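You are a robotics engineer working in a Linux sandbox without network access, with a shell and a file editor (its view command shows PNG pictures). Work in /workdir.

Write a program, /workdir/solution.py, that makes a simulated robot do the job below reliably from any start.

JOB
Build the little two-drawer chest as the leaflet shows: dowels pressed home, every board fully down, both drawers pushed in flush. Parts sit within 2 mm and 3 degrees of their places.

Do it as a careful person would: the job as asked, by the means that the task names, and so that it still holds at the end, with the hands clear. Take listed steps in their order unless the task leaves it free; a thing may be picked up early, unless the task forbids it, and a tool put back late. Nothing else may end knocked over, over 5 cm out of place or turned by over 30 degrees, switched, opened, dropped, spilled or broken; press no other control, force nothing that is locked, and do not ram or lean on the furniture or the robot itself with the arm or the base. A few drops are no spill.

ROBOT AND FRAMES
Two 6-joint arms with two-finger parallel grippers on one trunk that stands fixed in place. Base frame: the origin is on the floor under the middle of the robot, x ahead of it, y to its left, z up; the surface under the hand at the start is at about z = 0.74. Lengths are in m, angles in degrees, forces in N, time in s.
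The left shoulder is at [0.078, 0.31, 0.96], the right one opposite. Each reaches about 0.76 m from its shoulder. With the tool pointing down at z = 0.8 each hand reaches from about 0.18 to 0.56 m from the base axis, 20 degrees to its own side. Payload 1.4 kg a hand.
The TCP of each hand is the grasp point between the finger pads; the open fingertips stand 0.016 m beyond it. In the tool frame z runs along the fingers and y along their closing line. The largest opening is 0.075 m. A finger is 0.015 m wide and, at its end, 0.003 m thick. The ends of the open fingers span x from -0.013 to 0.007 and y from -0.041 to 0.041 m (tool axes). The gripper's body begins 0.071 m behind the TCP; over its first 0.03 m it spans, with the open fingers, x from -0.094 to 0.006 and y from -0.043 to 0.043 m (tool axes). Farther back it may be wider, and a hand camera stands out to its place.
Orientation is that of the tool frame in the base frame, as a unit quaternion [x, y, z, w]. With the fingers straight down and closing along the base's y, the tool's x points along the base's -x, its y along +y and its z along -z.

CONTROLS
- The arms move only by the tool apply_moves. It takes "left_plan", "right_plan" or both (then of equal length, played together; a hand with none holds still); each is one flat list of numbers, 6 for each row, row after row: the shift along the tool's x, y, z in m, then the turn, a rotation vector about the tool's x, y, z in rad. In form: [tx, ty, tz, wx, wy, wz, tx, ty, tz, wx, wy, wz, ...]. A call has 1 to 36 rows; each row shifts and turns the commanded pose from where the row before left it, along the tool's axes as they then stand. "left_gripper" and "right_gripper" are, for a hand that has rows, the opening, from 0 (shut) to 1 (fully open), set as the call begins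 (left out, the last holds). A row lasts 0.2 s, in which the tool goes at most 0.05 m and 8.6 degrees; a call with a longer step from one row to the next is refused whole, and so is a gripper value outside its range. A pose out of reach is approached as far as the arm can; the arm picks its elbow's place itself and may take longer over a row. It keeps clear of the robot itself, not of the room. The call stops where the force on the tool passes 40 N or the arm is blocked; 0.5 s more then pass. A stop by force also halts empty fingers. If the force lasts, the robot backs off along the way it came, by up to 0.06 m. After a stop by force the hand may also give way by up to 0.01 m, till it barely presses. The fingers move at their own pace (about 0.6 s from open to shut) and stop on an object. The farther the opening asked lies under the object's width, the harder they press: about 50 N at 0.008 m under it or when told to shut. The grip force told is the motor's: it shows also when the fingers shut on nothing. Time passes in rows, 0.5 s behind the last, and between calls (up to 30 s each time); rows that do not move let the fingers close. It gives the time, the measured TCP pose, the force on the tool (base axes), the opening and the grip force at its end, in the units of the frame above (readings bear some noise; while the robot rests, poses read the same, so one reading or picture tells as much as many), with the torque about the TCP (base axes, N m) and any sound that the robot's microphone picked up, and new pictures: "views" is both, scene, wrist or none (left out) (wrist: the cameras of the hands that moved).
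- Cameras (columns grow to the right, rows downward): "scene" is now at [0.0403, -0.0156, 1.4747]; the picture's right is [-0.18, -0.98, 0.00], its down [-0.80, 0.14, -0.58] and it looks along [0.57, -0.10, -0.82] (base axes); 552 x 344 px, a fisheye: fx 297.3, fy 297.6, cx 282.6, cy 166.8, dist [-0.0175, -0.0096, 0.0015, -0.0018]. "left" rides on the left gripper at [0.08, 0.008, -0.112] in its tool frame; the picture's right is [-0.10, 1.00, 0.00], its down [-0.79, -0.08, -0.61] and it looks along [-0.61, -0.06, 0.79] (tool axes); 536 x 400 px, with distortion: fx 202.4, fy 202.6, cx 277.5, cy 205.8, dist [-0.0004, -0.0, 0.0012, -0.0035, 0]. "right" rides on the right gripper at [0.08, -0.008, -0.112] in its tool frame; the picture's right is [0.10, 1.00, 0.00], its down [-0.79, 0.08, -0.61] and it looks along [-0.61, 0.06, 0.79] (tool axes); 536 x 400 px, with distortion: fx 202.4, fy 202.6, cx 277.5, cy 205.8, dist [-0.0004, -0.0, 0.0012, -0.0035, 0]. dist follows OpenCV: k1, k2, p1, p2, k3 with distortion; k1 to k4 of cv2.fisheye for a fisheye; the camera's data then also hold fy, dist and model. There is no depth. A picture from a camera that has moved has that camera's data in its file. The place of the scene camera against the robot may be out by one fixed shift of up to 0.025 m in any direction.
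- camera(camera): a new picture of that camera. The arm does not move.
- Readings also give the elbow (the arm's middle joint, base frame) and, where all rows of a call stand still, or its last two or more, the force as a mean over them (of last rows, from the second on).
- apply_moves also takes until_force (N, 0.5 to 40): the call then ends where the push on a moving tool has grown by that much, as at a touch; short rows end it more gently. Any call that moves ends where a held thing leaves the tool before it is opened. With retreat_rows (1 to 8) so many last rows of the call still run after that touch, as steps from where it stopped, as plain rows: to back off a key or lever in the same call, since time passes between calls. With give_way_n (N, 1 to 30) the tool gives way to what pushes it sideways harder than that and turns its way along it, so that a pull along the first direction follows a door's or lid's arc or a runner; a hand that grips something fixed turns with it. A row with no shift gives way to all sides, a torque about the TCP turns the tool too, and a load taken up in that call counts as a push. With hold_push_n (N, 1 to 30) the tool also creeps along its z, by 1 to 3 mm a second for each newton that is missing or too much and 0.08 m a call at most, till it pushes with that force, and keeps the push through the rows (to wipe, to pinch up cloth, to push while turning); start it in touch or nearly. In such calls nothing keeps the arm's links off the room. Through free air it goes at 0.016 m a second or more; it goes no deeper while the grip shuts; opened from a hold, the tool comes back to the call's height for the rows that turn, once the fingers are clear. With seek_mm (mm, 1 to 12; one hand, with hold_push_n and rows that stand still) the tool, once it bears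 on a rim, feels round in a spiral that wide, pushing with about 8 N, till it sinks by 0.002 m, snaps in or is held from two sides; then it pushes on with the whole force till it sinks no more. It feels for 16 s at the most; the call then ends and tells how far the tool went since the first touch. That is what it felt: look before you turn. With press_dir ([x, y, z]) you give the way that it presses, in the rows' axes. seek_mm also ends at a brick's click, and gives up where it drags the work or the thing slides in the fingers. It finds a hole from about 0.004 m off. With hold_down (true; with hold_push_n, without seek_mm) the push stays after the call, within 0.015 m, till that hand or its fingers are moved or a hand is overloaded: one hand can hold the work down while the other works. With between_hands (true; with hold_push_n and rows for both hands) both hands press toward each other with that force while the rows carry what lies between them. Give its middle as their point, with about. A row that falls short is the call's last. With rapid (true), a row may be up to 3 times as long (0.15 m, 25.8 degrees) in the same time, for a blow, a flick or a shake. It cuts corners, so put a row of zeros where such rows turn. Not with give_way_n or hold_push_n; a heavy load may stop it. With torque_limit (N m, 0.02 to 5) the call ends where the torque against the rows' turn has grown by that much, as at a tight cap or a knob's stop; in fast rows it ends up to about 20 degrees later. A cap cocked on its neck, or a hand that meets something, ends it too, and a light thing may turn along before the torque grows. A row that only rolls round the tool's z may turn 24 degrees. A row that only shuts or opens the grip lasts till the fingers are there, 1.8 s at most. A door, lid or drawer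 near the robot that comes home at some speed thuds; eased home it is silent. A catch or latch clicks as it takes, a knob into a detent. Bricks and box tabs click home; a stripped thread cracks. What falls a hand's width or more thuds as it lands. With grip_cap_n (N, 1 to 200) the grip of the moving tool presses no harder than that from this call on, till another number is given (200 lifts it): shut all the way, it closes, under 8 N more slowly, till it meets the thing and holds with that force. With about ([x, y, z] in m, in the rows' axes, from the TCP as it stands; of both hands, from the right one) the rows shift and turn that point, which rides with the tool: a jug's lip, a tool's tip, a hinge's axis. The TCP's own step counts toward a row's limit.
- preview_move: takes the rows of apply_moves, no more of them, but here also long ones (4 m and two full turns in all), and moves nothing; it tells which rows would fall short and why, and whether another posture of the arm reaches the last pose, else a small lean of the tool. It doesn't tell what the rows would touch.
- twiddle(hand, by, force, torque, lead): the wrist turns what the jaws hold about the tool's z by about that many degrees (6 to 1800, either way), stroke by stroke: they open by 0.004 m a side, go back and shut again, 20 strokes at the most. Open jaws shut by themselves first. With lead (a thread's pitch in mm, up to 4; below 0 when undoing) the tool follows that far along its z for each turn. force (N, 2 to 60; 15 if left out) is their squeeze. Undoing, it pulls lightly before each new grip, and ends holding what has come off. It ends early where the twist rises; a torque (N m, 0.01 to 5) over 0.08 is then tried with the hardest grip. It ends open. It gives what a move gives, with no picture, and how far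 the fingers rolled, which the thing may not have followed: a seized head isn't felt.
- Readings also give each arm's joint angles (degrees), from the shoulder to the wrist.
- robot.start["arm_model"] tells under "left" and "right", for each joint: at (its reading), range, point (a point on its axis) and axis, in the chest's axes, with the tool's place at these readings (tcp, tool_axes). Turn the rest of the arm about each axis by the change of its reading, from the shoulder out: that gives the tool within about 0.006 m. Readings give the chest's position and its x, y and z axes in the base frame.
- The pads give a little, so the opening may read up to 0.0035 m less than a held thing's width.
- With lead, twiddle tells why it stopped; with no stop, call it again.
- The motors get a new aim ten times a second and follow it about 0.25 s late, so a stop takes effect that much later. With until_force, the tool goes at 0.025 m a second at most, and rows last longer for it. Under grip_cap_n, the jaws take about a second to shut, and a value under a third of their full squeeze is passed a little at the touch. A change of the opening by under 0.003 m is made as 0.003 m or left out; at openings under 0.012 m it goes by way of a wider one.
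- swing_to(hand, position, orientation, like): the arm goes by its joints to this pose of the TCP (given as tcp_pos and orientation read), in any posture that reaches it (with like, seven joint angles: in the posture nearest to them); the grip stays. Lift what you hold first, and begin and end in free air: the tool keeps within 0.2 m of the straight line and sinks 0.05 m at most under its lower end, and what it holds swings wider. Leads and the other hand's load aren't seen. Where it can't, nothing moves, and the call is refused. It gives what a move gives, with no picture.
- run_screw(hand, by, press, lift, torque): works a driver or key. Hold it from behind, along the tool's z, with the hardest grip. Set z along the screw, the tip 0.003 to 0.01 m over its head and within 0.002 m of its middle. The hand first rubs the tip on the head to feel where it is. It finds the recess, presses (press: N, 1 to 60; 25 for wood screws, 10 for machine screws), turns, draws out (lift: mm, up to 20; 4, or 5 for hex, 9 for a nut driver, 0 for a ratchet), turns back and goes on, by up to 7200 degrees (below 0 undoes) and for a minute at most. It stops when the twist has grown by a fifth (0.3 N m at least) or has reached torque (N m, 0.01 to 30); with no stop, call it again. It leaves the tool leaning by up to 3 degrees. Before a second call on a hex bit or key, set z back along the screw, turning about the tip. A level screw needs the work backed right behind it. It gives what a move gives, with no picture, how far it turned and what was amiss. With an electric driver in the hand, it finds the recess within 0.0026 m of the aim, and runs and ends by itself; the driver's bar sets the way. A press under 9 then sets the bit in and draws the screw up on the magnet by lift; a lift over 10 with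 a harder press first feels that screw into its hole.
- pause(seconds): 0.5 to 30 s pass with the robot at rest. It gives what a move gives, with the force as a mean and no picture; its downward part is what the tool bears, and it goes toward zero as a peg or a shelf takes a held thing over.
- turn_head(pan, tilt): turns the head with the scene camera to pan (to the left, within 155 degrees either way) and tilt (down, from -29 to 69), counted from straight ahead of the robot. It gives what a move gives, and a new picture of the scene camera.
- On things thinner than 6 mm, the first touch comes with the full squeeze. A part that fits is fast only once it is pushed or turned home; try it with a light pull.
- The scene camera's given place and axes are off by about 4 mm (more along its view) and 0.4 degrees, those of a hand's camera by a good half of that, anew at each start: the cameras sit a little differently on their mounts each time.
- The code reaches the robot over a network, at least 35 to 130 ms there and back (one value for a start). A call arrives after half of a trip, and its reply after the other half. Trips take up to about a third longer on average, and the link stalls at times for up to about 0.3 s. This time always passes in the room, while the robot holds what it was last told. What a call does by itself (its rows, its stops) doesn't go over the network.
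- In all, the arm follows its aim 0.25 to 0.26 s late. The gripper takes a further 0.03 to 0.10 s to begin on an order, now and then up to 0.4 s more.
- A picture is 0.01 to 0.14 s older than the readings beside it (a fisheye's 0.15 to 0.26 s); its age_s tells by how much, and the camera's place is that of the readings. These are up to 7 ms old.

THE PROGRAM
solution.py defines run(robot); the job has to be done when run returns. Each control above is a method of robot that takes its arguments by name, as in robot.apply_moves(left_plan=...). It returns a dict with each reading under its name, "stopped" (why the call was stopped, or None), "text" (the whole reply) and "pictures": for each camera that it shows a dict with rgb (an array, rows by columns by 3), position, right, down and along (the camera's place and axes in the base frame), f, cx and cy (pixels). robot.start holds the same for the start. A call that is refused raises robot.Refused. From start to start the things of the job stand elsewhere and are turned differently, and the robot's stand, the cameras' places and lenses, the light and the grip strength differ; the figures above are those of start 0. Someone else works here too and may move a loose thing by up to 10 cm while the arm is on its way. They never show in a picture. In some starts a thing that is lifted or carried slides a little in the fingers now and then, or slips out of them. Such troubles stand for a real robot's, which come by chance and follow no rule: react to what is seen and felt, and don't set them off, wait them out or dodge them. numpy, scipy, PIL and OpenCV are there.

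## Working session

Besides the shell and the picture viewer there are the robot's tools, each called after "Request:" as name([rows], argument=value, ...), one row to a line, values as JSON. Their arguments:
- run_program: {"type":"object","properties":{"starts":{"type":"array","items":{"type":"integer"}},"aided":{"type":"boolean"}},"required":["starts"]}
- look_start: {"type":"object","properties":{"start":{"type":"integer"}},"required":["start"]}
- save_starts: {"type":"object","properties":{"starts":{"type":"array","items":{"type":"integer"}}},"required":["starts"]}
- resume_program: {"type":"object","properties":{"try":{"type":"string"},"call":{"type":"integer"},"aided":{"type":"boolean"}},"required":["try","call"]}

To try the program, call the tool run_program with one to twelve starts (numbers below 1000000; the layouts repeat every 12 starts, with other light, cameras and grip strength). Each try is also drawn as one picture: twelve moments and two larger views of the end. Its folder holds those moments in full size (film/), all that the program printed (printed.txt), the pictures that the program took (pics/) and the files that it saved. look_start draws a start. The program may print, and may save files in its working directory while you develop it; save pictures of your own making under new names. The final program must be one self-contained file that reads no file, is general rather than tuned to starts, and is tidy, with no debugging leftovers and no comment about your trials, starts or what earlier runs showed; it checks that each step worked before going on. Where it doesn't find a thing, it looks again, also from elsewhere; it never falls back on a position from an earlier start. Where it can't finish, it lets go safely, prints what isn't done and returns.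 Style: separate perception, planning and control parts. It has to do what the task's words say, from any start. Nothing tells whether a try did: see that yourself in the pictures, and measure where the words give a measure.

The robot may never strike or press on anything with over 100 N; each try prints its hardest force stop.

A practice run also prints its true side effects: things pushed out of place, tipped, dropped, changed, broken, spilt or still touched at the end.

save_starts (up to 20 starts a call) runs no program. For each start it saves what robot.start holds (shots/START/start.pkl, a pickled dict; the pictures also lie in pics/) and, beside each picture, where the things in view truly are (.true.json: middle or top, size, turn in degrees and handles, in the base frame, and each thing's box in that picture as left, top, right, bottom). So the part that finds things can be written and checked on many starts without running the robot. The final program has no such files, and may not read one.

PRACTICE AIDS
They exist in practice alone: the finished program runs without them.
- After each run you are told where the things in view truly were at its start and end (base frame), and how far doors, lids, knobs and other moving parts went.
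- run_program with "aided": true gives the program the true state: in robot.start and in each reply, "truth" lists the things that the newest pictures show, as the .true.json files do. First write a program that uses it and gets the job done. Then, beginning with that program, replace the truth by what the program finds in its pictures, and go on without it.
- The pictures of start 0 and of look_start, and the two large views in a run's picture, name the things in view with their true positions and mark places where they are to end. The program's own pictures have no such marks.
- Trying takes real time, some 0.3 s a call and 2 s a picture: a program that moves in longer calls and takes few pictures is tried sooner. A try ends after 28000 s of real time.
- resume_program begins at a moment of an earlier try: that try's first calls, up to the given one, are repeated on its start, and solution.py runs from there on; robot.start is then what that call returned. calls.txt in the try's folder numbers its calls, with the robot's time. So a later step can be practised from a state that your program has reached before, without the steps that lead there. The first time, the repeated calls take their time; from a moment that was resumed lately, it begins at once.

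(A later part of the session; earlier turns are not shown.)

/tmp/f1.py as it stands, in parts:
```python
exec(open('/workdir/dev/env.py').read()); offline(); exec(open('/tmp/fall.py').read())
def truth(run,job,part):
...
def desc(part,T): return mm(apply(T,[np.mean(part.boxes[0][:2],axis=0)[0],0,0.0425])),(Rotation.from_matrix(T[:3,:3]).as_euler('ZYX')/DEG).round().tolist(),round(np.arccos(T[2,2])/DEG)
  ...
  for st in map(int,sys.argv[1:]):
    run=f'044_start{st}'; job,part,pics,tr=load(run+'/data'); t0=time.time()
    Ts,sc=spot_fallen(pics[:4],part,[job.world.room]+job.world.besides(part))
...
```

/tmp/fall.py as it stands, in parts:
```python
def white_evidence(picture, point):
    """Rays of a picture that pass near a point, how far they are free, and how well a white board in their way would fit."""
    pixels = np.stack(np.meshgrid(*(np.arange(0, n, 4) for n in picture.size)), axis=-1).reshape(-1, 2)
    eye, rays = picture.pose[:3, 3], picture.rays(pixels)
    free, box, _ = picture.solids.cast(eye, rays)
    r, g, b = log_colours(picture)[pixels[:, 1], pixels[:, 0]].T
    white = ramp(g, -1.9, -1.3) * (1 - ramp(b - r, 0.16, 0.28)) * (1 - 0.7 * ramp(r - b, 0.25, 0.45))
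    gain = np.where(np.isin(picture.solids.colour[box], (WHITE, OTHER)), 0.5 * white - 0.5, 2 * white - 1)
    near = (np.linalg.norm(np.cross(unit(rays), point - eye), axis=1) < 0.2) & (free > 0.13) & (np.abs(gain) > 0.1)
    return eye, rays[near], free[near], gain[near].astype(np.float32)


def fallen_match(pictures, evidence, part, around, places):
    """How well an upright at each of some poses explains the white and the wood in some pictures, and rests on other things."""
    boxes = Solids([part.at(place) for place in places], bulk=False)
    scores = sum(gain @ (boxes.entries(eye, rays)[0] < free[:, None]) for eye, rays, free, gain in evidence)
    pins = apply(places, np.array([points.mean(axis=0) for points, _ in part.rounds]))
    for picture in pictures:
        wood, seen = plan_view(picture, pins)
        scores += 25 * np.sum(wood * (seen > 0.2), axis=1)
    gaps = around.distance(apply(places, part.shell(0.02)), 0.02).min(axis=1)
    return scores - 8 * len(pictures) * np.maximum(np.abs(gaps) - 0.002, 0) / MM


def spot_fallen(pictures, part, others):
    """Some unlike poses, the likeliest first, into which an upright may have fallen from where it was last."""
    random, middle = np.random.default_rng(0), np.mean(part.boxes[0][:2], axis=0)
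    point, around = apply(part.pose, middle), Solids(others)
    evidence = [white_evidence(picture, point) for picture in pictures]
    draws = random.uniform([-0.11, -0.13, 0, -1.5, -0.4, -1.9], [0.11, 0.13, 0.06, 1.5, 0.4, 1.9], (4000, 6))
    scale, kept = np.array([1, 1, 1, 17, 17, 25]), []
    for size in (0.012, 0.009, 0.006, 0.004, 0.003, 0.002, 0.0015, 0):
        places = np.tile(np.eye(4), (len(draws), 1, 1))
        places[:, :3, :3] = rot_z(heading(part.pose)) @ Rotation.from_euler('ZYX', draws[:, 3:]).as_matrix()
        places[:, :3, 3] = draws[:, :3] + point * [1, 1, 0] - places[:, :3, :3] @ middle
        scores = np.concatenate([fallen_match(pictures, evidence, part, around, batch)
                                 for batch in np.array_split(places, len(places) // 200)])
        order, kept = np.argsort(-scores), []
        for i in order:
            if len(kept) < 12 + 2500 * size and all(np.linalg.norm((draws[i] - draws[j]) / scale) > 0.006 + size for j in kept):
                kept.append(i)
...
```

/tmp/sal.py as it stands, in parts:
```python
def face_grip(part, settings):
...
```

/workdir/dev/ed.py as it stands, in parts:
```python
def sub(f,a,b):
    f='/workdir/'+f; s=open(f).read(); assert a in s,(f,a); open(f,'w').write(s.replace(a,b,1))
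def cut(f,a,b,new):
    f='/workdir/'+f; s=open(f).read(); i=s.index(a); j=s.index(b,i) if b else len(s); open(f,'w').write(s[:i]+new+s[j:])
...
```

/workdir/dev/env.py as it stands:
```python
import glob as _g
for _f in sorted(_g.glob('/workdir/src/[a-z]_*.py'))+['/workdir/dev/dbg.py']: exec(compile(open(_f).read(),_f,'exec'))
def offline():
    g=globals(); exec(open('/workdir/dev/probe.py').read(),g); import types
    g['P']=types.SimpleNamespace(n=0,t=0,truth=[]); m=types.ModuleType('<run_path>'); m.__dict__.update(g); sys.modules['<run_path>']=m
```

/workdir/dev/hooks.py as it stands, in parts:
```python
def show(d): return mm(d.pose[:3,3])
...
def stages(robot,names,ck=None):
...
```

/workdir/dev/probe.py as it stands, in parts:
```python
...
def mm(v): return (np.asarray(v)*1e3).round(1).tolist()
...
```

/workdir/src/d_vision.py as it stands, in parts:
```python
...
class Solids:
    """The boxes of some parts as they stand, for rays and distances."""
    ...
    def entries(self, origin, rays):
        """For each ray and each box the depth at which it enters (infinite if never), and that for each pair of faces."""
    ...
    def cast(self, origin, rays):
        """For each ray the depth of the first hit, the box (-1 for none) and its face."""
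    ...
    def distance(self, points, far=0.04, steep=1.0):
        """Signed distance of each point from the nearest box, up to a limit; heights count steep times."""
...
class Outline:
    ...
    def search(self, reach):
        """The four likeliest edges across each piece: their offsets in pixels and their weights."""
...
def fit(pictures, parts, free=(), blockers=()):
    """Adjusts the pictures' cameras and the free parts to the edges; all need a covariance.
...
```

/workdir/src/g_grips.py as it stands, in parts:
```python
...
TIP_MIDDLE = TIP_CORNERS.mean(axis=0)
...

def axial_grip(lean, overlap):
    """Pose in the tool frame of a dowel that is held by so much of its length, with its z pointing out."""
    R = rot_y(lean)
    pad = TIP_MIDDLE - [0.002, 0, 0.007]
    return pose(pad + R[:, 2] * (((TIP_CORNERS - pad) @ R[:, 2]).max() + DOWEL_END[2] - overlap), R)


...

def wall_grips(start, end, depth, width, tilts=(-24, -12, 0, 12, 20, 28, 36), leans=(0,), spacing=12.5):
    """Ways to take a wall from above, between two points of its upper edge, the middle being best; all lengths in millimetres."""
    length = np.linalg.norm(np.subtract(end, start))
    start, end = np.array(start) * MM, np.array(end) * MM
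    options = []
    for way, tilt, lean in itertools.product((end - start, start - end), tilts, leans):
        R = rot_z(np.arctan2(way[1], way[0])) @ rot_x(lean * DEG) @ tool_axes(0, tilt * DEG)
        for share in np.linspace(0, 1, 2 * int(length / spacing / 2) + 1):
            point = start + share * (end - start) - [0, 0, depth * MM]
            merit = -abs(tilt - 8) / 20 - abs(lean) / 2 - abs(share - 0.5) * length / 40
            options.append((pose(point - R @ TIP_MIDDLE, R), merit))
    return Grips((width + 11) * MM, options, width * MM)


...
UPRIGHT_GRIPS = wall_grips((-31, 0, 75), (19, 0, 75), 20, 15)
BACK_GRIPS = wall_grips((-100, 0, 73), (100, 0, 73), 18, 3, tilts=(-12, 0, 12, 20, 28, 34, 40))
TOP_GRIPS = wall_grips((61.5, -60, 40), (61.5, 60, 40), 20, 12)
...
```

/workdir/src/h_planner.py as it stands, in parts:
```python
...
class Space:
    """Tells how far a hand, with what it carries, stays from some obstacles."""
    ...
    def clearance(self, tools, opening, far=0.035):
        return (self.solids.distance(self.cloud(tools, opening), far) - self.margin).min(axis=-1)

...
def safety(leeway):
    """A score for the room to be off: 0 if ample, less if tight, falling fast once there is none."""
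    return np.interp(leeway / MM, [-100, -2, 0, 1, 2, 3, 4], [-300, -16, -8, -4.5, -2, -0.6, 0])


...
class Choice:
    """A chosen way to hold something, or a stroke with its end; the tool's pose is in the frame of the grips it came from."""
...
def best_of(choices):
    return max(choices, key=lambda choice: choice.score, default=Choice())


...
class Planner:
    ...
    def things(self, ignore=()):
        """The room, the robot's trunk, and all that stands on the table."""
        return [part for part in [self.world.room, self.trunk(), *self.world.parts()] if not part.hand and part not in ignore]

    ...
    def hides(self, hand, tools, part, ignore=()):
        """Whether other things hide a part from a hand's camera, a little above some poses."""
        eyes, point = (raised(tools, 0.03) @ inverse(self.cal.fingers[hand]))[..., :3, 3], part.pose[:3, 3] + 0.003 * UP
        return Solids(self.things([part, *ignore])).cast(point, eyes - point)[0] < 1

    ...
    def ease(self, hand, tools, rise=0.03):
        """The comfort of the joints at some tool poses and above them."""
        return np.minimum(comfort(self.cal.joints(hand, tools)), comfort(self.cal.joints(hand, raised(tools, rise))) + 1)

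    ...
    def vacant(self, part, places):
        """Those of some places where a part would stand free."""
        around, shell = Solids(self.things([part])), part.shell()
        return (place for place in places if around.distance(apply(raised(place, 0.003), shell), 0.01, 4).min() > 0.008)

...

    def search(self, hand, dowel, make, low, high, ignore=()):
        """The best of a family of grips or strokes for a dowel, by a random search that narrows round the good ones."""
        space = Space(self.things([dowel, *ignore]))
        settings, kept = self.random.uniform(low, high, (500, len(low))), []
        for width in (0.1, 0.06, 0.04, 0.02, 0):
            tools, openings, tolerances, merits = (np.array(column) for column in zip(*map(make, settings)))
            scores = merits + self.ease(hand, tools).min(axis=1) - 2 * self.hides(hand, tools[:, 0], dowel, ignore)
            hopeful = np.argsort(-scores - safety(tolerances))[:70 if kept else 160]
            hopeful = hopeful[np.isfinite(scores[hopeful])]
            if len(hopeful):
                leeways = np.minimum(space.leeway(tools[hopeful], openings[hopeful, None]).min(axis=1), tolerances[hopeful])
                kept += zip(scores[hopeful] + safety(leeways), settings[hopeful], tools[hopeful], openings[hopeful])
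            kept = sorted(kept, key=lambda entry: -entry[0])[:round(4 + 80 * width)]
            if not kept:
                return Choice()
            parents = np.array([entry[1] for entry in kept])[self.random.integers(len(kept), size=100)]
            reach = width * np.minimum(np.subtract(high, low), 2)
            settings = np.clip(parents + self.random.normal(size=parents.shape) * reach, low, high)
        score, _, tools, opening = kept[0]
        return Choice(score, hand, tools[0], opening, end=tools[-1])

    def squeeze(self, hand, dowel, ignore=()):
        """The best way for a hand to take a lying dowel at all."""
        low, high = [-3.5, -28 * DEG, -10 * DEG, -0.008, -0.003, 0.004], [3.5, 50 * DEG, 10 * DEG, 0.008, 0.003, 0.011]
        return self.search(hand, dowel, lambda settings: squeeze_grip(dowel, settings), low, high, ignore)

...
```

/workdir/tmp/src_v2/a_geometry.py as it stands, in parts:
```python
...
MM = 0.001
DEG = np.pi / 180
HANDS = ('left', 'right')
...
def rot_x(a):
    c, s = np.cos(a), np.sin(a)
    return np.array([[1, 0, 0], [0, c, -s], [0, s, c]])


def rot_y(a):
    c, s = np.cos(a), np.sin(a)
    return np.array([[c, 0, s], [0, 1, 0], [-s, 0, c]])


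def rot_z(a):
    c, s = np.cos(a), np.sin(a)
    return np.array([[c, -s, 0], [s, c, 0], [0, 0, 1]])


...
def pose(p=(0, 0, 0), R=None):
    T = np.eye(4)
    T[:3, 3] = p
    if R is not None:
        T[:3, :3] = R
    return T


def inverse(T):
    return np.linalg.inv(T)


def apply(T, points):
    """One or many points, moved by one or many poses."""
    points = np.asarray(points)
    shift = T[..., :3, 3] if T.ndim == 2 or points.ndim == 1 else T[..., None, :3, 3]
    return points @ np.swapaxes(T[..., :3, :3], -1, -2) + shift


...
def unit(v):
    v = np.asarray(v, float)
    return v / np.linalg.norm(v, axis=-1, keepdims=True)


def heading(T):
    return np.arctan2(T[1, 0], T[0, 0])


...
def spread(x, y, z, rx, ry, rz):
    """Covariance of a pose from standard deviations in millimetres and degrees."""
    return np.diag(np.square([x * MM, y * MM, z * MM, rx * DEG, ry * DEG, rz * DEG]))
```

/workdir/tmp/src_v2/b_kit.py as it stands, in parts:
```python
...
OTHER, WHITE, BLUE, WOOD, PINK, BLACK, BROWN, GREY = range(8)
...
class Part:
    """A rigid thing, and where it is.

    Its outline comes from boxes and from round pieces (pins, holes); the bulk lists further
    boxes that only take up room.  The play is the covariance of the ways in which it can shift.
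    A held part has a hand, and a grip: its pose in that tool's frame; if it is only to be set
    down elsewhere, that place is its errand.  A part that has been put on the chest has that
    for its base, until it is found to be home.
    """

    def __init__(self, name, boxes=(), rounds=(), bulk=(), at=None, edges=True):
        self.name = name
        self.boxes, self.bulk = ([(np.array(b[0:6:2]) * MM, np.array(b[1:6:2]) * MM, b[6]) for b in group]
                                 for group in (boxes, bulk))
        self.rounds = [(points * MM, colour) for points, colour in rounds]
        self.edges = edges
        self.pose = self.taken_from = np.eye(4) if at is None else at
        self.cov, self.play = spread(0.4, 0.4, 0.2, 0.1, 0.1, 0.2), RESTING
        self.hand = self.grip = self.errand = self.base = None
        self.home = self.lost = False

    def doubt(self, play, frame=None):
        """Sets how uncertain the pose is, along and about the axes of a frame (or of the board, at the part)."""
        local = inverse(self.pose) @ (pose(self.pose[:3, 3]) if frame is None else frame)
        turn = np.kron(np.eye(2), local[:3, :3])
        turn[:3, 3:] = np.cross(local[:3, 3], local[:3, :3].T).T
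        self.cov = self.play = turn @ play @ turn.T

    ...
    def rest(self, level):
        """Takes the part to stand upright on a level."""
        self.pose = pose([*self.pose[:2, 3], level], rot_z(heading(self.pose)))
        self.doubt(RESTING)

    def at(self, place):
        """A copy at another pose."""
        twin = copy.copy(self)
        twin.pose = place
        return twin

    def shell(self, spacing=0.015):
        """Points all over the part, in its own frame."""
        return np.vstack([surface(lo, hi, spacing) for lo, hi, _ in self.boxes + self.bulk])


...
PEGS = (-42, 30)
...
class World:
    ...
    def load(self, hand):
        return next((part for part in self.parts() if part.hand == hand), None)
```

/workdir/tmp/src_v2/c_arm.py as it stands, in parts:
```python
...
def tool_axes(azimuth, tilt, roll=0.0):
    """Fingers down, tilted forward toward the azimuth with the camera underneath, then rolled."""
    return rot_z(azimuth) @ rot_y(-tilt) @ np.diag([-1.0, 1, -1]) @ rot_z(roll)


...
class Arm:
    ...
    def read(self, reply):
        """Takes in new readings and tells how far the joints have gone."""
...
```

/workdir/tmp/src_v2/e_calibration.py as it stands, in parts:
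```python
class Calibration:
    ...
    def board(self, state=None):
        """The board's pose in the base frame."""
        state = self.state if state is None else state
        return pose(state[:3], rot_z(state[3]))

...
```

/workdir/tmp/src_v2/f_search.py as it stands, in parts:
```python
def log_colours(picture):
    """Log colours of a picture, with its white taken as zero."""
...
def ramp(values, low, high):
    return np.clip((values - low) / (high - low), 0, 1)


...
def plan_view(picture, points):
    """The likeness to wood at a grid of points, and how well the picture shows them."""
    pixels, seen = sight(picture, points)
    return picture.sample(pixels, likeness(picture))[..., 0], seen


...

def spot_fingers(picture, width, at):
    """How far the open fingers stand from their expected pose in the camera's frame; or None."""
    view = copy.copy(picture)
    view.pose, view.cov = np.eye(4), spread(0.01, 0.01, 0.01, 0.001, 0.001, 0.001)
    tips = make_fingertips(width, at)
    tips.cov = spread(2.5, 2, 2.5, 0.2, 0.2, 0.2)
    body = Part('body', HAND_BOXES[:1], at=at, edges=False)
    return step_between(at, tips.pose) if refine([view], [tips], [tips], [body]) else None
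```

```bash
cd /workdir; cp -r src tmp/src_pre_fall; cat > /tmp/e1.py <<'EOF'
exec(open('/workdir/dev/ed.py').read()); Z='src/z_job.py'
# kit
sub(B,"""    for its base, until it is found to be home.
""","""    for its base, until it is found to be home.  A fallen one is to be set upright first.
""")
sub(B,"self.home = self.lost = False","self.home = self.lost = self.fallen = False")
sub(B,"""        self.pose = pose([*self.pose[:2, 3], level], rot_z(heading(self.pose)))
""","""        self.pose, self.fallen = pose([*self.pose[:2, 3], level], rot_z(heading(self.pose))), False
""")
sub(B,"""    def shell(self, spacing=0.015):""","""    def middle(self):
        \"\"\"The middle of its first box, in its own frame.\"\"\"
        return np.mean(self.boxes[0][:2], axis=0)

    def shell(self, spacing=0.015):""")
# perception
sub(F,"def spot_fingers(",'''def white_evidence(picture, point):
    """Rays of a picture that pass near a point, how far they are free, and how well a white board in their way would fit."""
    pixels = np.stack(np.meshgrid(*(np.arange(0, n, 4) for n in picture.size)), axis=-1).reshape(-1, 2)
    eye, rays = picture.pose[:3, 3], picture.rays(pixels)
    free, box, _ = picture.solids.cast(eye, rays)
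    r, g, b = log_colours(picture)[pixels[:, 1], pixels[:, 0]].T
    white = ramp(g, -1.9, -1.3) * (1 - ramp(b - r, 0.16, 0.28)) * (1 - 0.7 * ramp(r - b, 0.25, 0.45))
    gain = np.where(np.isin(picture.solids.colour[box], (WHITE, OTHER)), 0.5 * white - 0.5, 2 * white - 1)
    near = (np.linalg.norm(np.cross(unit(rays), point - eye), axis=1) < 0.2) & (free > 0.13) & (np.abs(gain) > 0.1)
    return eye, rays[near], free[near], gain[near].astype(np.float32)


def upright_match(pictures, evidence, part, around, places):
    """How well an upright at each of some poses explains the white and the wood in some pictures, and rests on other things."""
    boxes = Solids([part.at(place) for place in places], bulk=False)
    scores = sum(gain @ (boxes.entries(eye, rays)[0] < free[:, None]) for eye, rays, free, gain in evidence)
    pins = apply(places, np.array([points.mean(axis=0) for points, _ in part.rounds]))
    for picture in pictures:
        wood, seen = plan_view(picture, pins)
        scores += 25 * np.sum(wood * (seen > 0.2), axis=1)
    gaps = around.distance(apply(places, part.shell(0.02)), 0.02).min(axis=1)
    return scores - 8 * len(pictures) * np.maximum(np.abs(gaps) - 0.002, 0) / MM


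def spot_upright(pictures, part, others):
    """Some unlike poses, the likeliest first, into which an upright may have fallen from where it was last; and their scores."""
    random, point, around = np.random.default_rng(0), apply(part.pose, part.middle()), Solids(others)
    evidence = [white_evidence(picture, point) for picture in pictures]
    draws = random.uniform([-0.11, -0.13, 0, -1.5, -0.4, -1.9], [0.11, 0.13, 0.08, 1.5, 0.4, 1.9], (5000, 6))
    scale = np.array([1, 1, 1, 17, 17, 25])
    for size in (0.012, 0.009, 0.006, 0.004, 0.003, 0.002, 0.0015, 0):
        places = np.tile(np.eye(4), (len(draws), 1, 1))
        places[:, :3, :3] = rot_z(heading(part.pose)) @ Rotation.from_euler('ZYX', draws[:, 3:]).as_matrix()
        places[:, :3, 3] = draws[:, :3] + point * [1, 1, 0] - places[:, :3, :3] @ part.middle()
        scores = np.concatenate([upright_match(pictures, evidence, part, around, batch)
                                 for batch in np.array_split(places, len(places) // 200 + 1)])
        kept = []
        for i in np.argsort(-scores):
            if len(kept) < 12 + 2500 * size and np.all(np.linalg.norm((draws[kept] - draws[i]) / scale, axis=1) > 0.006 + size):
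                kept.append(i)
        steps = random.normal(size=(50, len(kept), 6)) * random.uniform(0.2, 1, (50, len(kept), 1)) * size * scale
        draws = np.vstack([draws[kept], *(draws[kept] + steps)])
    return places[kept], scores[kept]


def pin_down(pictures, part, others):
    """The pose of a lost upright that some pictures bear out best, and the share of its outline that they show."""
    options = []
    for place, score in itertools.islice(zip(*spot_upright(pictures, part, others)), 6):
        views, twin = [copy.copy(picture) for picture in pictures if picture.hand], part.at(place)
        for view in views:
            view.cov = spread(0.3, 0.3, 0.3, 0.1, 0.1, 0.1)
        twin.doubt(spread(3, 3, 3, 3, 3, 3), place @ pose(part.middle()))
        looked, found = fit(views, [twin], [twin], others)[twin]
        options.append((found - 0.4 * looked + 0.03 * score, twin.pose, found / max(looked, 20)))
    return max(options, key=lambda option: option[0])[1:]


def spot_fingers(''')
# grips
sub(G,"def wall_grips(",'''def face_grip(upright, settings):
    """Any closing of the fingers on an upright's faces, over its upper edge or an end: the tool's pose in its frame, and the merit.

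    The settings are the place of the tips, the angle at which the fingers come, the camera's
    side, two turns of the pads against the faces, and the offset across them.
    """
    along, z, angle, side, skew, twist, across = settings
    lo, hi, _ = upright.boxes[0]
    R, tip = rot_y(angle) @ tool_axes(np.pi * (side > 0), 0), np.array([np.interp(along, [-1, 1], [lo[0], hi[0]]), 0, z])
    depth = np.abs((np.where(R[:, 2] < 0, hi, lo) - tip) / (R[:, 2] + 1e-9))[::2].min()
    hold = min(depth - hi[1] * abs(np.tan(skew)), tip[0] - lo[0] + 0.005, hi[0] - tip[0] + 0.005, hi[2] - z + 0.003)
    merit = np.interp(hold / MM, [0, 7, 10, 18, 30, 40], [-30, -6, -2, 0, 0, -20]) - (skew / 0.35) ** 2 - (twist / 0.2) ** 2
    tool = pose(tip, R) @ pose((0, across, 0), rot_x(skew) @ rot_z(twist)) @ pose(-TIP_MIDDLE)
    return tool, merit - abs(along) - abs(angle)


def pin_grip(_, settings):
    """Any closing of the fingers on one of an upright's pins: the tool's pose in its frame, and the merit."""
    which, spin, lean, overlap = settings
    tool = pose((PEGS[int(which > 0)] * MM, 0, 0.07), rot_x(np.pi) @ rot_z(spin)) @ inverse(axial_grip(lean, overlap))
    return tool, np.interp(overlap / MM, [5, 7, 9], [-8, -3, -1]) - abs(lean) / 2


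def drawn_in(tool, width):
    """The tool's pose in an upright's frame once fingers that stop at a width have drawn a pin or the faces in line."""
    if width < 0.011:
        return tool
    y, z, pad = [0, np.sign(tool[1, 1]), 0], unit(tool[:3, 2] * [1, 0, 1]), TIP_MIDDLE - [0, 0, 0.005]
    return pose(apply(tool, pad) * [1, 0, 1], np.c_[np.cross(y, z), y, z]) @ pose(-pad)


def wall_grips(''')
sub(G,"BACK_GRIPS =","""# The families of grips for a fallen upright: the width that is held, and the ranges of the opening and of the settings.
FALLEN_GRIPS = [(face_grip, 0.015, [0.02, -1, 0.02, -1.4, -1, -0.7, -0.3, -0.01], [0.045, 1, 0.07, 1.4, 1, 0.7, 0.3, 0.01]),
                (pin_grip, 0.008, [0.014, -1, -3.5, -0.7, 0.006], [0.024, 1, 3.5, 2.1, 0.01])]
BACK_GRIPS =""")
# planner
cut(H,"    def search(self, hand, dowel","    def squeeze(",'''    def search(self, make, low, high, rough, room, effort=1):
        """The best of a family of grips or strokes, by a random search that narrows round the good ones.

        Their poses are scored roughly at first, and the hopeful ones by the room that they leave, too.
        """
        settings, kept = self.random.uniform(low, high, (500 * effort ** 2, len(low))), []
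        for width in [*np.repeat([0.1, 0.06, 0.04, 0.02], effort), 0]:
            tools, openings, tolerances, merits = (np.array(column) for column in zip(*map(make, settings)))
            scores = merits + rough(tools)
            hopeful = np.argsort(-scores - safety(tolerances))[:effort * (70 if kept else 160)]
            hopeful = hopeful[np.isfinite(scores[hopeful])]
            if len(hopeful):
                leeways = np.minimum(room(tools[hopeful], openings[hopeful, None]).min(axis=1), tolerances[hopeful])
                kept += zip(scores[hopeful] + safety(leeways), settings[hopeful], tools[hopeful], openings[hopeful])
            kept = sorted(kept, key=lambda entry: -entry[0])[:round(4 + 80 * effort * width)]
            if not kept:
                return Choice()
            parents = np.array([entry[1] for entry in kept])[self.random.integers(len(kept), size=100 * effort)]
            reach = width * np.minimum(np.subtract(high, low), 2)
            settings = np.clip(parents + self.random.normal(size=parents.shape) * reach, low, high)
        score, _, tools, opening = kept[0]
        return Choice(score, None, tools[0], opening, end=tools[-1])

    def dowel_search(self, hand, dowel, make, low, high, ignore=()):
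        """The best of a family of grips or strokes that come down on a dowel."""
        def rough(tools):
            return self.ease(hand, tools).min(axis=1) - 2 * self.hides(hand, tools[:, 0], dowel, ignore)

        choice = self.search(make, low, high, rough, Space(self.things([dowel, *ignore])).leeway)
        choice.hand = hand
        return choice

    def salvage(self, part, stages):
        """The best grip that gets round a fallen upright along the fingers and can leave it at one of some stages."""
        space, choices = Space(self.things()), []

        def make(family, width, settings):
            tool, merit = family(part, settings[2:])
            way_in = [part.pose @ tool @ pose((0, 0, -gap)) for gap in (0, 0.007, 0.016)]
            return [*way_in, stages[int(settings[0] * (len(stages) - 0.5))] @ drawn_in(tool, width)], settings[1], 0.004, merit

        def room(tools, openings):
            clear = space.clearance(tools, openings, 0.012) - [0, 0, 0, 0.003]
            return np.where(clear > 0.0003, clear + 0.0007, clear - 0.002)

        for hand, (family, width, low, high) in itertools.product(HANDS, FALLEN_GRIPS):
            choices.append(self.search(functools.partial(make, family, width), [0, *low], [1, *high],
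                                       lambda tools: self.ease(hand, tools[:, ::3]).sum(axis=1), room, 2))
            choices[-1].hand = hand
        return best_of(choices)

''')
s=open('/workdir/'+H).read().replace("self.search(hand, dowel,","self.dowel_search(hand, dowel,"); open('/workdir/'+H,'w').write(s)
EOF
python3 /tmp/e1.py; cat > /tmp/s4.py <<'EOF'
__name__='x'; exec(open('/tmp/f1.py').read().replace("exec(open('/tmp/fall.py').read())","pass"))
for st in map(int,sys.argv[1:]):
    run=f'044_start{st}'; job,part,pics,tr=load(run+'/data'); t0=time.time(); w=job.world; pl=job.rig.plan
    part.pose=np.load(f'/tmp/T{st}.npy'); print(st,part.name,desc(part,part.pose))
    up=list(pl.vacant(part,[w.top.pose@pose((-0.01,y,0.015),rot_z(t*DEG)) for t in range(-180,180,15) for y in (-0.06,-0.03,0,0.03,0.06)]))
    flat=list(pl.vacant(part,[w.top.pose@pose((-0.015,y,0.0226),rot_z(t*DEG)@rot_x(s*np.pi/2))@pose(-part.middle()) for s in (1,-1) for t in range(-180,180,15) for y in (-0.06,0,0.06)]))
    for name,S in (('up',up),('flat',flat)):
      for rep in range(2):
        t0=time.time(); c=pl.salvage(part,S)
        if c.tool is not None:
            T=inverse(part.pose)@c.tool; print('    ',name,len(S),c.hand,round(c.score,1),'open',mm(c.opening),'tip',mm(apply(T,TIP_MIDDLE)),'z',T[:3,2].round(2),'world z',c.tool[:3,2].round(2),'clear',mm(Space(pl.things()).clearance(c.tool,c.opening)),round(time.time()-t0,1))
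EOF
(python3 /tmp/s4.py 1008 1009 1010 1011 1012 > /tmp/o1 2>&1 &) ; python3 /tmp/s4.py 1014 1015 1016 1018 1019 >/tmp/o2; sleep 5; cat /tmp/o1 /tmp/o2
```

```text
1008 left side ([-31.9, 190.9, 23.1], [-17.0, -0.0, 90.0], 90)
     up 70 right -23.4 open 35.8 tip [43.9, 3.3, 58.1] z [-0.03 -0.64 -0.76] world z [ 0.19  0.74 -0.65] clear -0.3 2.9
     up 70 right -22.2 open 44.2 tip [47.3, 5.1, 55.9] z [ 0.03 -0.64 -0.76] world z [ 0.25  0.72 -0.65] clear 0.1 2.6
     flat 36 left -24.2 open 16.0 tip [-42.0, -7.0, 82.0] z [ 0. -1. -0.] world z [ 0.01 -0.01 -1.  ] clear -0.1 1.7
     flat 36 left -24.3 open 18.1 tip [-42.0, -7.0, 81.1] z [-0. -1. -0.] world z [ 0.01 -0.   -1.  ] clear 0.1 2.0
1009 partition ([-25.3, 181.4, 23.0], [-2.0, 0.0, -90.0], 90)
     up 84 left -40.9 open 22.6 tip [-39.5, 3.1, 80.5] z [ 0.48  0.59 -0.65] world z [ 0.46 -0.67 -0.59] clear -8.0 1.8
     up 84 left -33.5 open 24.2 tip [-48.9, -4.8, 49.8] z [ 0.11  0.24 -0.97] world z [ 0.09 -0.97 -0.23] clear -5.2 1.7
     flat 46 left -35.0 open 19.0 tip [30.4, 7.1, 81.0] z [0.06 1.   0.03] world z [ 0.05  0.03 -1.  ] clear -5.9 1.6
     flat 46 left -34.8 open 23.4 tip [-42.3, 7.1, 81.0] z [-0.05  1.    0.08] world z [-0.05  0.07 -1.  ] clear -5.9 1.2
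1010 right side ([7.2, 261.1, 54.4], [-0.0, -0.0, -18.0], 18)
     up 70 left -0.5 open 45.0 tip [-0.1, 9.6, 53.1] z [-0.   -0.01 -1.  ] world z [ 0.   -0.33 -0.95] clear 4.4 1.7
     up 70 left -0.5 open 44.0 tip [-0.2, 9.9, 52.9] z [ 0.01  0.01 -1.  ] world z [ 0.01 -0.31 -0.95] clear 4.2 1.7
     flat 26 left -24.9 open 14.0 tip [30.0, 7.0, 81.4] z [ 0.  1. -0.] world z [ 0.01  0.95 -0.32] clear -1.6 1.5
     flat 26 left -25.5 open 14.6 tip [30.0, 7.0, 82.6] z [-0.  1.  0.] world z [ 0.    0.95 -0.31] clear -2.0 1.3
1011 left side ([-28.9, 238.2, 23.1], [-14.0, -0.0, 91.0], 91)
     up 70 left -5.8 open 40.2 tip [26.3, -0.9, 57.4] z [-0.15 -0.53 -0.84] world z [ 0.06  0.85 -0.52] clear 1.7 2.6
     up 70 right -6.3 open 37.5 tip [44.1, -0.7, 57.6] z [-0.02 -0.61 -0.79] world z [ 0.18  0.78 -0.6 ] clear 2.7 2.4
     flat 34 left -24.4 open 23.0 tip [-42.0, -7.0, 81.3] z [ 0.   -1.    0.01] world z [ 0.01  0.   -1.  ] clear 0.2 1.9
     flat 34 left -24.3 open 21.3 tip [-42.0, -7.0, 81.7] z [-0. -1.  0.] world z [ 0.    0.01 -1.  ] clear 0.6 1.9
1012 right side ([-6.6, 144.7, 48.5], [-10.0, 5.0, 22.0], 23)
     up 66 left -0.5 open 42.0 tip [-0.6, 0.8, 53.0] z [ 0.    0.01 -1.  ] world z [-0.02  0.39 -0.92] clear 12.2 2.7
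     up 66 left -0.5 open 39.0 tip [0.1, -1.9, 48.5] z [-0.   -0.03 -1.  ] world z [-0.03  0.36 -0.93] clear 10.0 2.5
     flat 14 right -43.8 open 14.0 tip [-44.2, 5.1, 81.1] z [-0.35  0.84 -0.41] world z [-0.19  0.98 -0.03] clear -8.2 2.1
     flat 14 right -42.7 open 21.1 tip [28.8, 4.1, 80.7] z [-0.23  0.75 -0.62] world z [-0.09  0.96 -0.27] clear -8.1 2.1
1014 right side ([12.9, 253.1, 45.2], [0.0, -0.0, -36.0], 36)
     up 70 left -1.8 open 39.2 tip [54.6, -5.3, 24.3] z [-0.19  0.06 -0.98] world z [-0.19 -0.52 -0.83] clear 2.7 2.4
     up 70 left -2.1 open 32.0 tip [53.3, -0.2, 30.3] z [-0.26  0.1  -0.96] world z [-0.26 -0.48 -0.84] clear 3.1 2.6
     flat 32 right -24.4 open 19.2 tip [-42.0, 7.0, 81.0] z [ 0.01  1.   -0.  ] world z [ 0.01  0.81 -0.58] clear -2.2 1.4
     flat 32 right -24.2 open 15.2 tip [30.0, 7.0, 81.3] z [-0.  1.  0.] world z [ 0.    0.81 -0.58] clear -1.7 1.7
1015 partition ([-14.2, 205.0, 46.2], [-0.0, -0.0, -34.0], 34)
     up 73 left -7.3 open 21.5 tip [-41.3, 3.0, 81.4] z [ 0.14  0.64 -0.76] world z [ 0.15  0.1  -0.98] clear 0.3 1.7
     up 73 left -19.2 open 18.2 tip [-41.3, 3.2, 80.1] z [ 0.15  0.66 -0.74] world z [ 0.16  0.12 -0.98] clear -0.6 1.7
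     flat 26 left -24.6 open 18.4 tip [30.0, 7.0, 81.3] z [-0.  1.  0.] world z [ 0.    0.82 -0.57] clear -2.3 1.7
     flat 26 left -24.6 open 23.9 tip [30.0, 7.0, 81.1] z [-0.  1. -0.] world z [ 0.    0.82 -0.57] clear -0.9 2.0
1016 left side ([-7.6, 279.2, 32.7], [7.0, 2.0, -73.0], 73)
     up 70 left -21.3 open 21.5 tip [-39.7, 5.1, 81.7] z [ 0.37  0.84 -0.4 ] world z [ 0.35 -0.09 -0.93] clear -1.2 1.6
     up 70 left -21.9 open 21.3 tip [-40.0, 3.9, 80.5] z [ 0.36  0.71 -0.6 ] world z [ 0.37 -0.32 -0.87] clear -1.2 1.7
     flat 36 left -24.6 open 21.5 tip [30.0, 7.0, 82.2] z [0.01 1.   0.  ] world z [-0.07  0.29 -0.95] clear -2.1 1.6
     flat 36 left -24.3 open 14.8 tip [-42.0, 7.0, 81.0] z [-0.    1.    0.01] world z [-0.08  0.29 -0.95] clear -2.0 1.5
1018 left side ([26.3, 285.5, 31.6], [0.0, -0.0, -69.0], 69)
     up 70 left -21.2 open 43.2 tip [15.3, -3.4, 53.3] z [ 0.01  0.38 -0.92] world z [ 0.01 -0.72 -0.69] clear -1.2 1.7
     up 70 left -21.5 open 43.8 tip [19.6, -6.8, 54.5] z [ 0.01  0.36 -0.93] world z [ 0.02 -0.74 -0.67] clear -1.2 1.6
     flat 32 left -25.3 open 15.1 tip [-42.0, 7.0, 81.3] z [-0.  1.  0.] world z [ 0.    0.37 -0.93] clear -2.0 1.4
     flat 32 left -24.8 open 20.2 tip [30.0, 7.0, 81.5] z [0. 1. 0.] world z [ 0.    0.36 -0.93] clear -1.8 1.4
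1019 partition ([19.7, 160.4, 43.3], [-6.0, 15.0, 58.0], 60)
     up 95 right -0.5 open 40.1 tip [-6.9, 2.6, 55.5] z [-0.    0.01 -1.  ] world z [-0.04  0.87 -0.5 ] clear 5.8 2.7
     up 95 right -0.5 open 43.0 tip [-6.6, 3.3, 56.6] z [ 0.  0. -1.] world z [-0.04  0.86 -0.5 ] clear 6.5 2.5
     flat 72 left -24.3 open 18.2 tip [30.0, -7.0, 82.0] z [-0.   -1.    0.01] world z [-0.27 -0.5  -0.82] clear 0.8 1.4
     flat 72 left -24.2 open 22.1 tip [30.0, -7.0, 81.2] z [ 0. -1.  0.] world z [-0.27 -0.5  -0.82] clear 0.2 1.5
```

```bash
cd /workdir; cat > /tmp/e2.py <<'EOF'
exec(open('/workdir/dev/ed.py').read()); Z='src/z_job.py'
sub(G,'''def axial_grip(lean, overlap):
    """Pose in the tool frame of a dowel that is held by so much of its length, with its z pointing out."""
    R = rot_y(lean)
    pad = TIP_MIDDLE - [0.002, 0, 0.007]''','''def axial_grip(lean, overlap, depth=0.007):
    """Pose in the tool frame of a dowel that is held by so much of its length, with its z pointing out."""
    R = rot_y(lean)
    pad = TIP_MIDDLE - [0.002, 0, depth]''')
sub(G,'''    merit = np.interp(hold / MM, [0, 7, 10, 18, 30, 40], [-30, -6, -2, 0, 0, -20]) - (skew / 0.35) ** 2 - (twist / 0.2) ** 2
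    tool = pose(tip, R) @ pose((0, across, 0), rot_x(skew) @ rot_z(twist)) @ pose(-TIP_MIDDLE)
    return tool, merit - abs(along) - abs(angle)''','''    merit = np.interp(hold / MM, [0, 7, 10, 18], [-30, -6, -2, 0]) - max(depth / MM - 30, 0) / 2 - abs(along) - abs(angle)
    tool = pose(tip, R) @ pose((0, across, 0), rot_x(skew) @ rot_z(twist)) @ pose(-TIP_MIDDLE)
    return tool, merit - (skew / 0.35) ** 2 - (twist / 0.2) ** 2''')
sub(G,'''    which, spin, lean, overlap = settings
    tool = pose((PEGS[int(which > 0)] * MM, 0, 0.07), rot_x(np.pi) @ rot_z(spin)) @ inverse(axial_grip(lean, overlap))
    return tool, np.interp(overlap / MM, [5, 7, 9], [-8, -3, -1]) - abs(lean) / 2''','''    which, spin, lean, overlap, depth = settings
    tool = pose((PEGS[int(which > 0)] * MM, 0, 0.07), rot_x(np.pi) @ rot_z(spin)) @ inverse(axial_grip(lean, overlap, depth))
    return tool, np.interp(overlap / MM, [5, 7, 9], [-8, -3, -1]) - abs(lean) / 2 - (0.007 - depth) / 0.003''')
sub(G,"[0.014, -1, -3.5, -0.7, 0.006], [0.024, 1, 3.5, 2.1, 0.01])]","[0.014, -1, -3.5, -0.7, 0.006, 0.004], [0.024, 1, 3.5, 2.1, 0.01, 0.007])]")
sub(H,"for gap in (0, 0.007, 0.016)]","for gap in (0, 0.007, 0.016, 0.03, 0.06)]")
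sub(H,"- [0, 0, 0, 0.003]","- [0, 0, 0, 0, 0.004, 0.003]")
sub(H,"self.ease(hand, tools[:, ::3]).sum(axis=1), room, 2))","self.ease(hand, tools[:, [0, -2, -1]]).sum(axis=1), room, 3))")
sub(H,"clear + 0.0007, clear - 0.002)","clear + 0.0007, clear - 0.0015)")
EOF
python3 /tmp/e2.py; sed -i 's/0.0226/0.025/' /tmp/s4.py; (python3 /tmp/s4.py 1008 1010 1011 > /tmp/o1 2>&1 &) ; python3 /tmp/s4.py 1014 1015 1016 1018 >/tmp/o2; sleep 5; cat /tmp/o1 /tmp/o2
```

```text
1008 left side ([-31.9, 190.9, 23.1], [-17.0, -0.0, 90.0], 90)
     up 70 right -10.3 open 43.8 tip [23.3, 0.7, 59.1] z [-0.16 -0.64 -0.75] world z [ 0.07  0.76 -0.65] clear 1.0 8.1
     up 70 right -15.8 open 35.6 tip [41.6, 0.6, 61.0] z [-0.01 -0.64 -0.76] world z [ 0.21  0.73 -0.65] clear 0.4 8.4
     flat 36 left -6.2 open 17.4 tip [-41.8, -6.0, 82.0] z [ 0.03 -1.    0.03] world z [ 0.03 -0.05 -1.  ] clear 0.5 5.8
     flat 36 left -5.6 open 14.2 tip [-41.4, -5.1, 81.9] z [ 0.11 -0.99  0.  ] world z [ 0.11 -0.04 -0.99] clear 0.8 6.2
1010 right side ([7.2, 261.1, 54.4], [-0.0, -0.0, -18.0], 18)
     up 70 left -1.7 open 44.1 tip [-0.2, 7.5, 47.6] z [ 0.03  0.05 -1.  ] world z [ 0.03 -0.27 -0.96] clear 2.7 4.9
     up 70 left -1.7 open 43.5 tip [0.0, 8.4, 45.0] z [ 0.02  0.03 -1.  ] world z [ 0.02 -0.28 -0.96] clear 2.2 5.2
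     flat 26 left -7.0 open 19.2 tip [30.1, 4.0, 82.6] z [ 0.03  1.   -0.05] world z [ 0.03  0.93 -0.36] clear 0.8 4.3
     flat 26 left -7.4 open 20.3 tip [29.9, 4.3, 82.7] z [-0.01  1.   -0.06] world z [-0.01  0.93 -0.37] clear 1.0 5.0
1011 left side ([-28.9, 238.2, 23.1], [-14.0, -0.0, 91.0], 91)
     up 70 right -6.8 open 38.8 tip [46.5, 1.0, 55.9] z [-0.02 -0.59 -0.81] world z [ 0.18  0.79 -0.58] clear 1.6 10.6
     up 70 right -6.2 open 36.5 tip [24.7, -3.6, 57.0] z [-0.16 -0.54 -0.82] world z [ 0.05  0.84 -0.54] clear 1.6 9.6
     flat 34 left -4.4 open 20.2 tip [-41.9, -5.0, 82.1] z [ 0.02 -1.   -0.03] world z [ 0.03  0.03 -1.  ] clear 1.4 7.4
     flat 34 left -4.4 open 15.9 tip [-41.9, -5.0, 82.1] z [ 0.02 -1.   -0.03] world z [ 0.03  0.03 -1.  ] clear 1.4 7.9
1014 right side ([12.9, 253.1, 45.2], [0.0, -0.0, -36.0], 36)
     up 70 left -4.1 open 30.8 tip [57.6, -1.5, 45.0] z [-0.11  0.03 -0.99] world z [-0.11 -0.55 -0.83] clear 1.8 8.5
     up 70 left -4.0 open 44.1 tip [56.4, -9.9, 53.5] z [-0.09  0.06 -0.99] world z [-0.08 -0.53 -0.84] clear 1.5 7.8
     flat 32 right -6.0 open 15.9 tip [29.5, 4.0, 81.7] z [-0.12  0.99 -0.02] world z [-0.12  0.79 -0.6 ] clear 0.9 4.9
     flat 32 right -6.2 open 20.0 tip [29.5, 3.9, 81.7] z [-0.12  0.99 -0.03] world z [-0.11  0.79 -0.6 ] clear 0.8 5.1
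1015 partition ([-14.2, 205.0, 46.2], [-0.0, -0.0, -34.0], 34)
     up 73 left -7.4 open 24.0 tip [-42.0, 4.2, 80.5] z [ 0.    0.64 -0.76] world z [ 0.01  0.1  -1.  ] clear 0.3 5.7
     up 73 left -15.5 open 20.8 tip [-41.5, 1.9, 80.6] z [ 0.16  0.65 -0.74] world z [ 0.16  0.12 -0.98] clear 0.3 5.2
     flat 26 left -5.9 open 23.8 tip [30.3, 3.6, 81.4] z [ 0.08  0.98 -0.18] world z [ 0.09  0.7  -0.7 ] clear 0.8 5.6
     flat 26 left -8.1 open 23.9 tip [30.4, 4.0, 83.4] z [ 0.09  0.99 -0.09] world z [ 0.09  0.77 -0.63] clear 0.8 6.8
1016 left side ([-7.6, 279.2, 32.7], [7.0, 2.0, -73.0], 73)
     up 70 left -20.8 open 19.8 tip [-40.5, 3.5, 81.7] z [ 0.35  0.83 -0.43] world z [ 0.33 -0.12 -0.93] clear -1.3 6.2
     up 70 left -20.3 open 14.2 tip [-40.0, 4.4, 80.3] z [ 0.35  0.78 -0.52] world z [ 0.34 -0.22 -0.91] clear -1.5 6.5
     flat 36 left -21.6 open 16.7 tip [-40.9, 5.9, 81.8] z [ 0.18  0.98 -0.11] world z [ 0.11  0.19 -0.97] clear -1.6 5.9
     flat 36 left -21.1 open 14.7 tip [-41.0, 5.1, 82.0] z [ 0.18  0.98 -0.12] world z [ 0.12  0.19 -0.97] clear -1.5 6.5
1018 left side ([26.3, 285.5, 31.6], [0.0, -0.0, -69.0], 69)
     up 70 left -19.8 open 41.2 tip [1.0, -1.9, 53.5] z [ 0.04  0.37 -0.93] world z [ 0.04 -0.73 -0.68] clear -1.3 6.6
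     up 70 left -20.1 open 38.8 tip [1.4, 2.3, 52.5] z [ 0.03  0.43 -0.9 ] world z [ 0.03 -0.69 -0.73] clear -1.3 6.4
     flat 32 left -21.4 open 17.9 tip [-40.8, 4.7, 81.1] z [ 0.25  0.96 -0.12] world z [ 0.25  0.23 -0.94] clear -1.5 4.8
     flat 32 left -21.4 open 14.5 tip [-40.8, 5.4, 81.1] z [ 0.22  0.97 -0.13] world z [ 0.23  0.23 -0.95] clear -1.6 5.4
```

```bash
cd /workdir; cat > /tmp/s5.py <<'EOF'
__name__='x'; exec(open('/tmp/f1.py').read().replace("exec(open('/tmp/fall.py').read())","pass"))
for st in map(int,sys.argv[1:]):
    run=f'044_start{st}'; job,part,pics,tr=load(run+'/data'); t0=time.time(); w=job.world; pl=job.rig.plan
    print(st,mm(job.rig.cal.board()[:2,3]))
    for y in (-0.06,0.06):
      row=[]
      for t in range(-180,180,45):
        part.pose=w.top.pose@pose((-0.015,y,0.0226),rot_z(t*DEG)@rot_x(-np.pi/2))@pose(-part.middle())
        if not list(pl.vacant(part,[part.pose])): continue
        up=list(pl.vacant(part,[w.top.pose@pose((-0.01,y,0.015),rot_z(t*DEG)) for t in range(-180,180,15) for y in (-0.06,-0.03,0,0.03,0.06)]))
        c=pl.salvage(part,up); T=inverse(part.pose)@c.tool
        row.append((round(np.arctan2(part.pose[1,2],part.pose[0,2])/DEG),c.hand[0],'pin' if apply(T,TIP_MIDDLE)[2]>0.074 else 'face',round(float(c.score),1)))
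      print('   ',y,row,flush=True)
EOF
(python3 /tmp/s5.py 1008 1012 > /tmp/o1 2>&1 &) ; python3 /tmp/s5.py 1014 1017 >/tmp/o2; sleep 15; cat /tmp/o1 /tmp/o2
```

```text
1008 [356.9, 14.3]
    -0.06 [(0, 'r', 'face', -28.5), (-180, 'l', 'face', -99.4)]
    0.06 [(0, 'l', 'face', -8.8), (-180, 'r', 'face', -91.5)]
1012 [353.5, 199.8]
    -0.06 [(0, 'r', 'face', -28.3), (180, 'r', 'face', -69.1)]
    0.06 [(0, 'r', 'pin', -31.4)]
1014 [356.6, -49.1]
    -0.06 [(0, 'r', 'pin', -31.4), (-180, 'l', 'face', -103.8)]
    0.06 [(0, 'l', 'face', -26.1), (-180, 'r', 'face', -108.0)]
1017 [354.9, 104.4]
    -0.06 [(0, 'r', 'pin', -34.0), (-180, 'r', 'face', -111.8)]
    0.06 [(0, 'l', 'face', -26.1), (-180, 'r', 'face', -85.4)]
```

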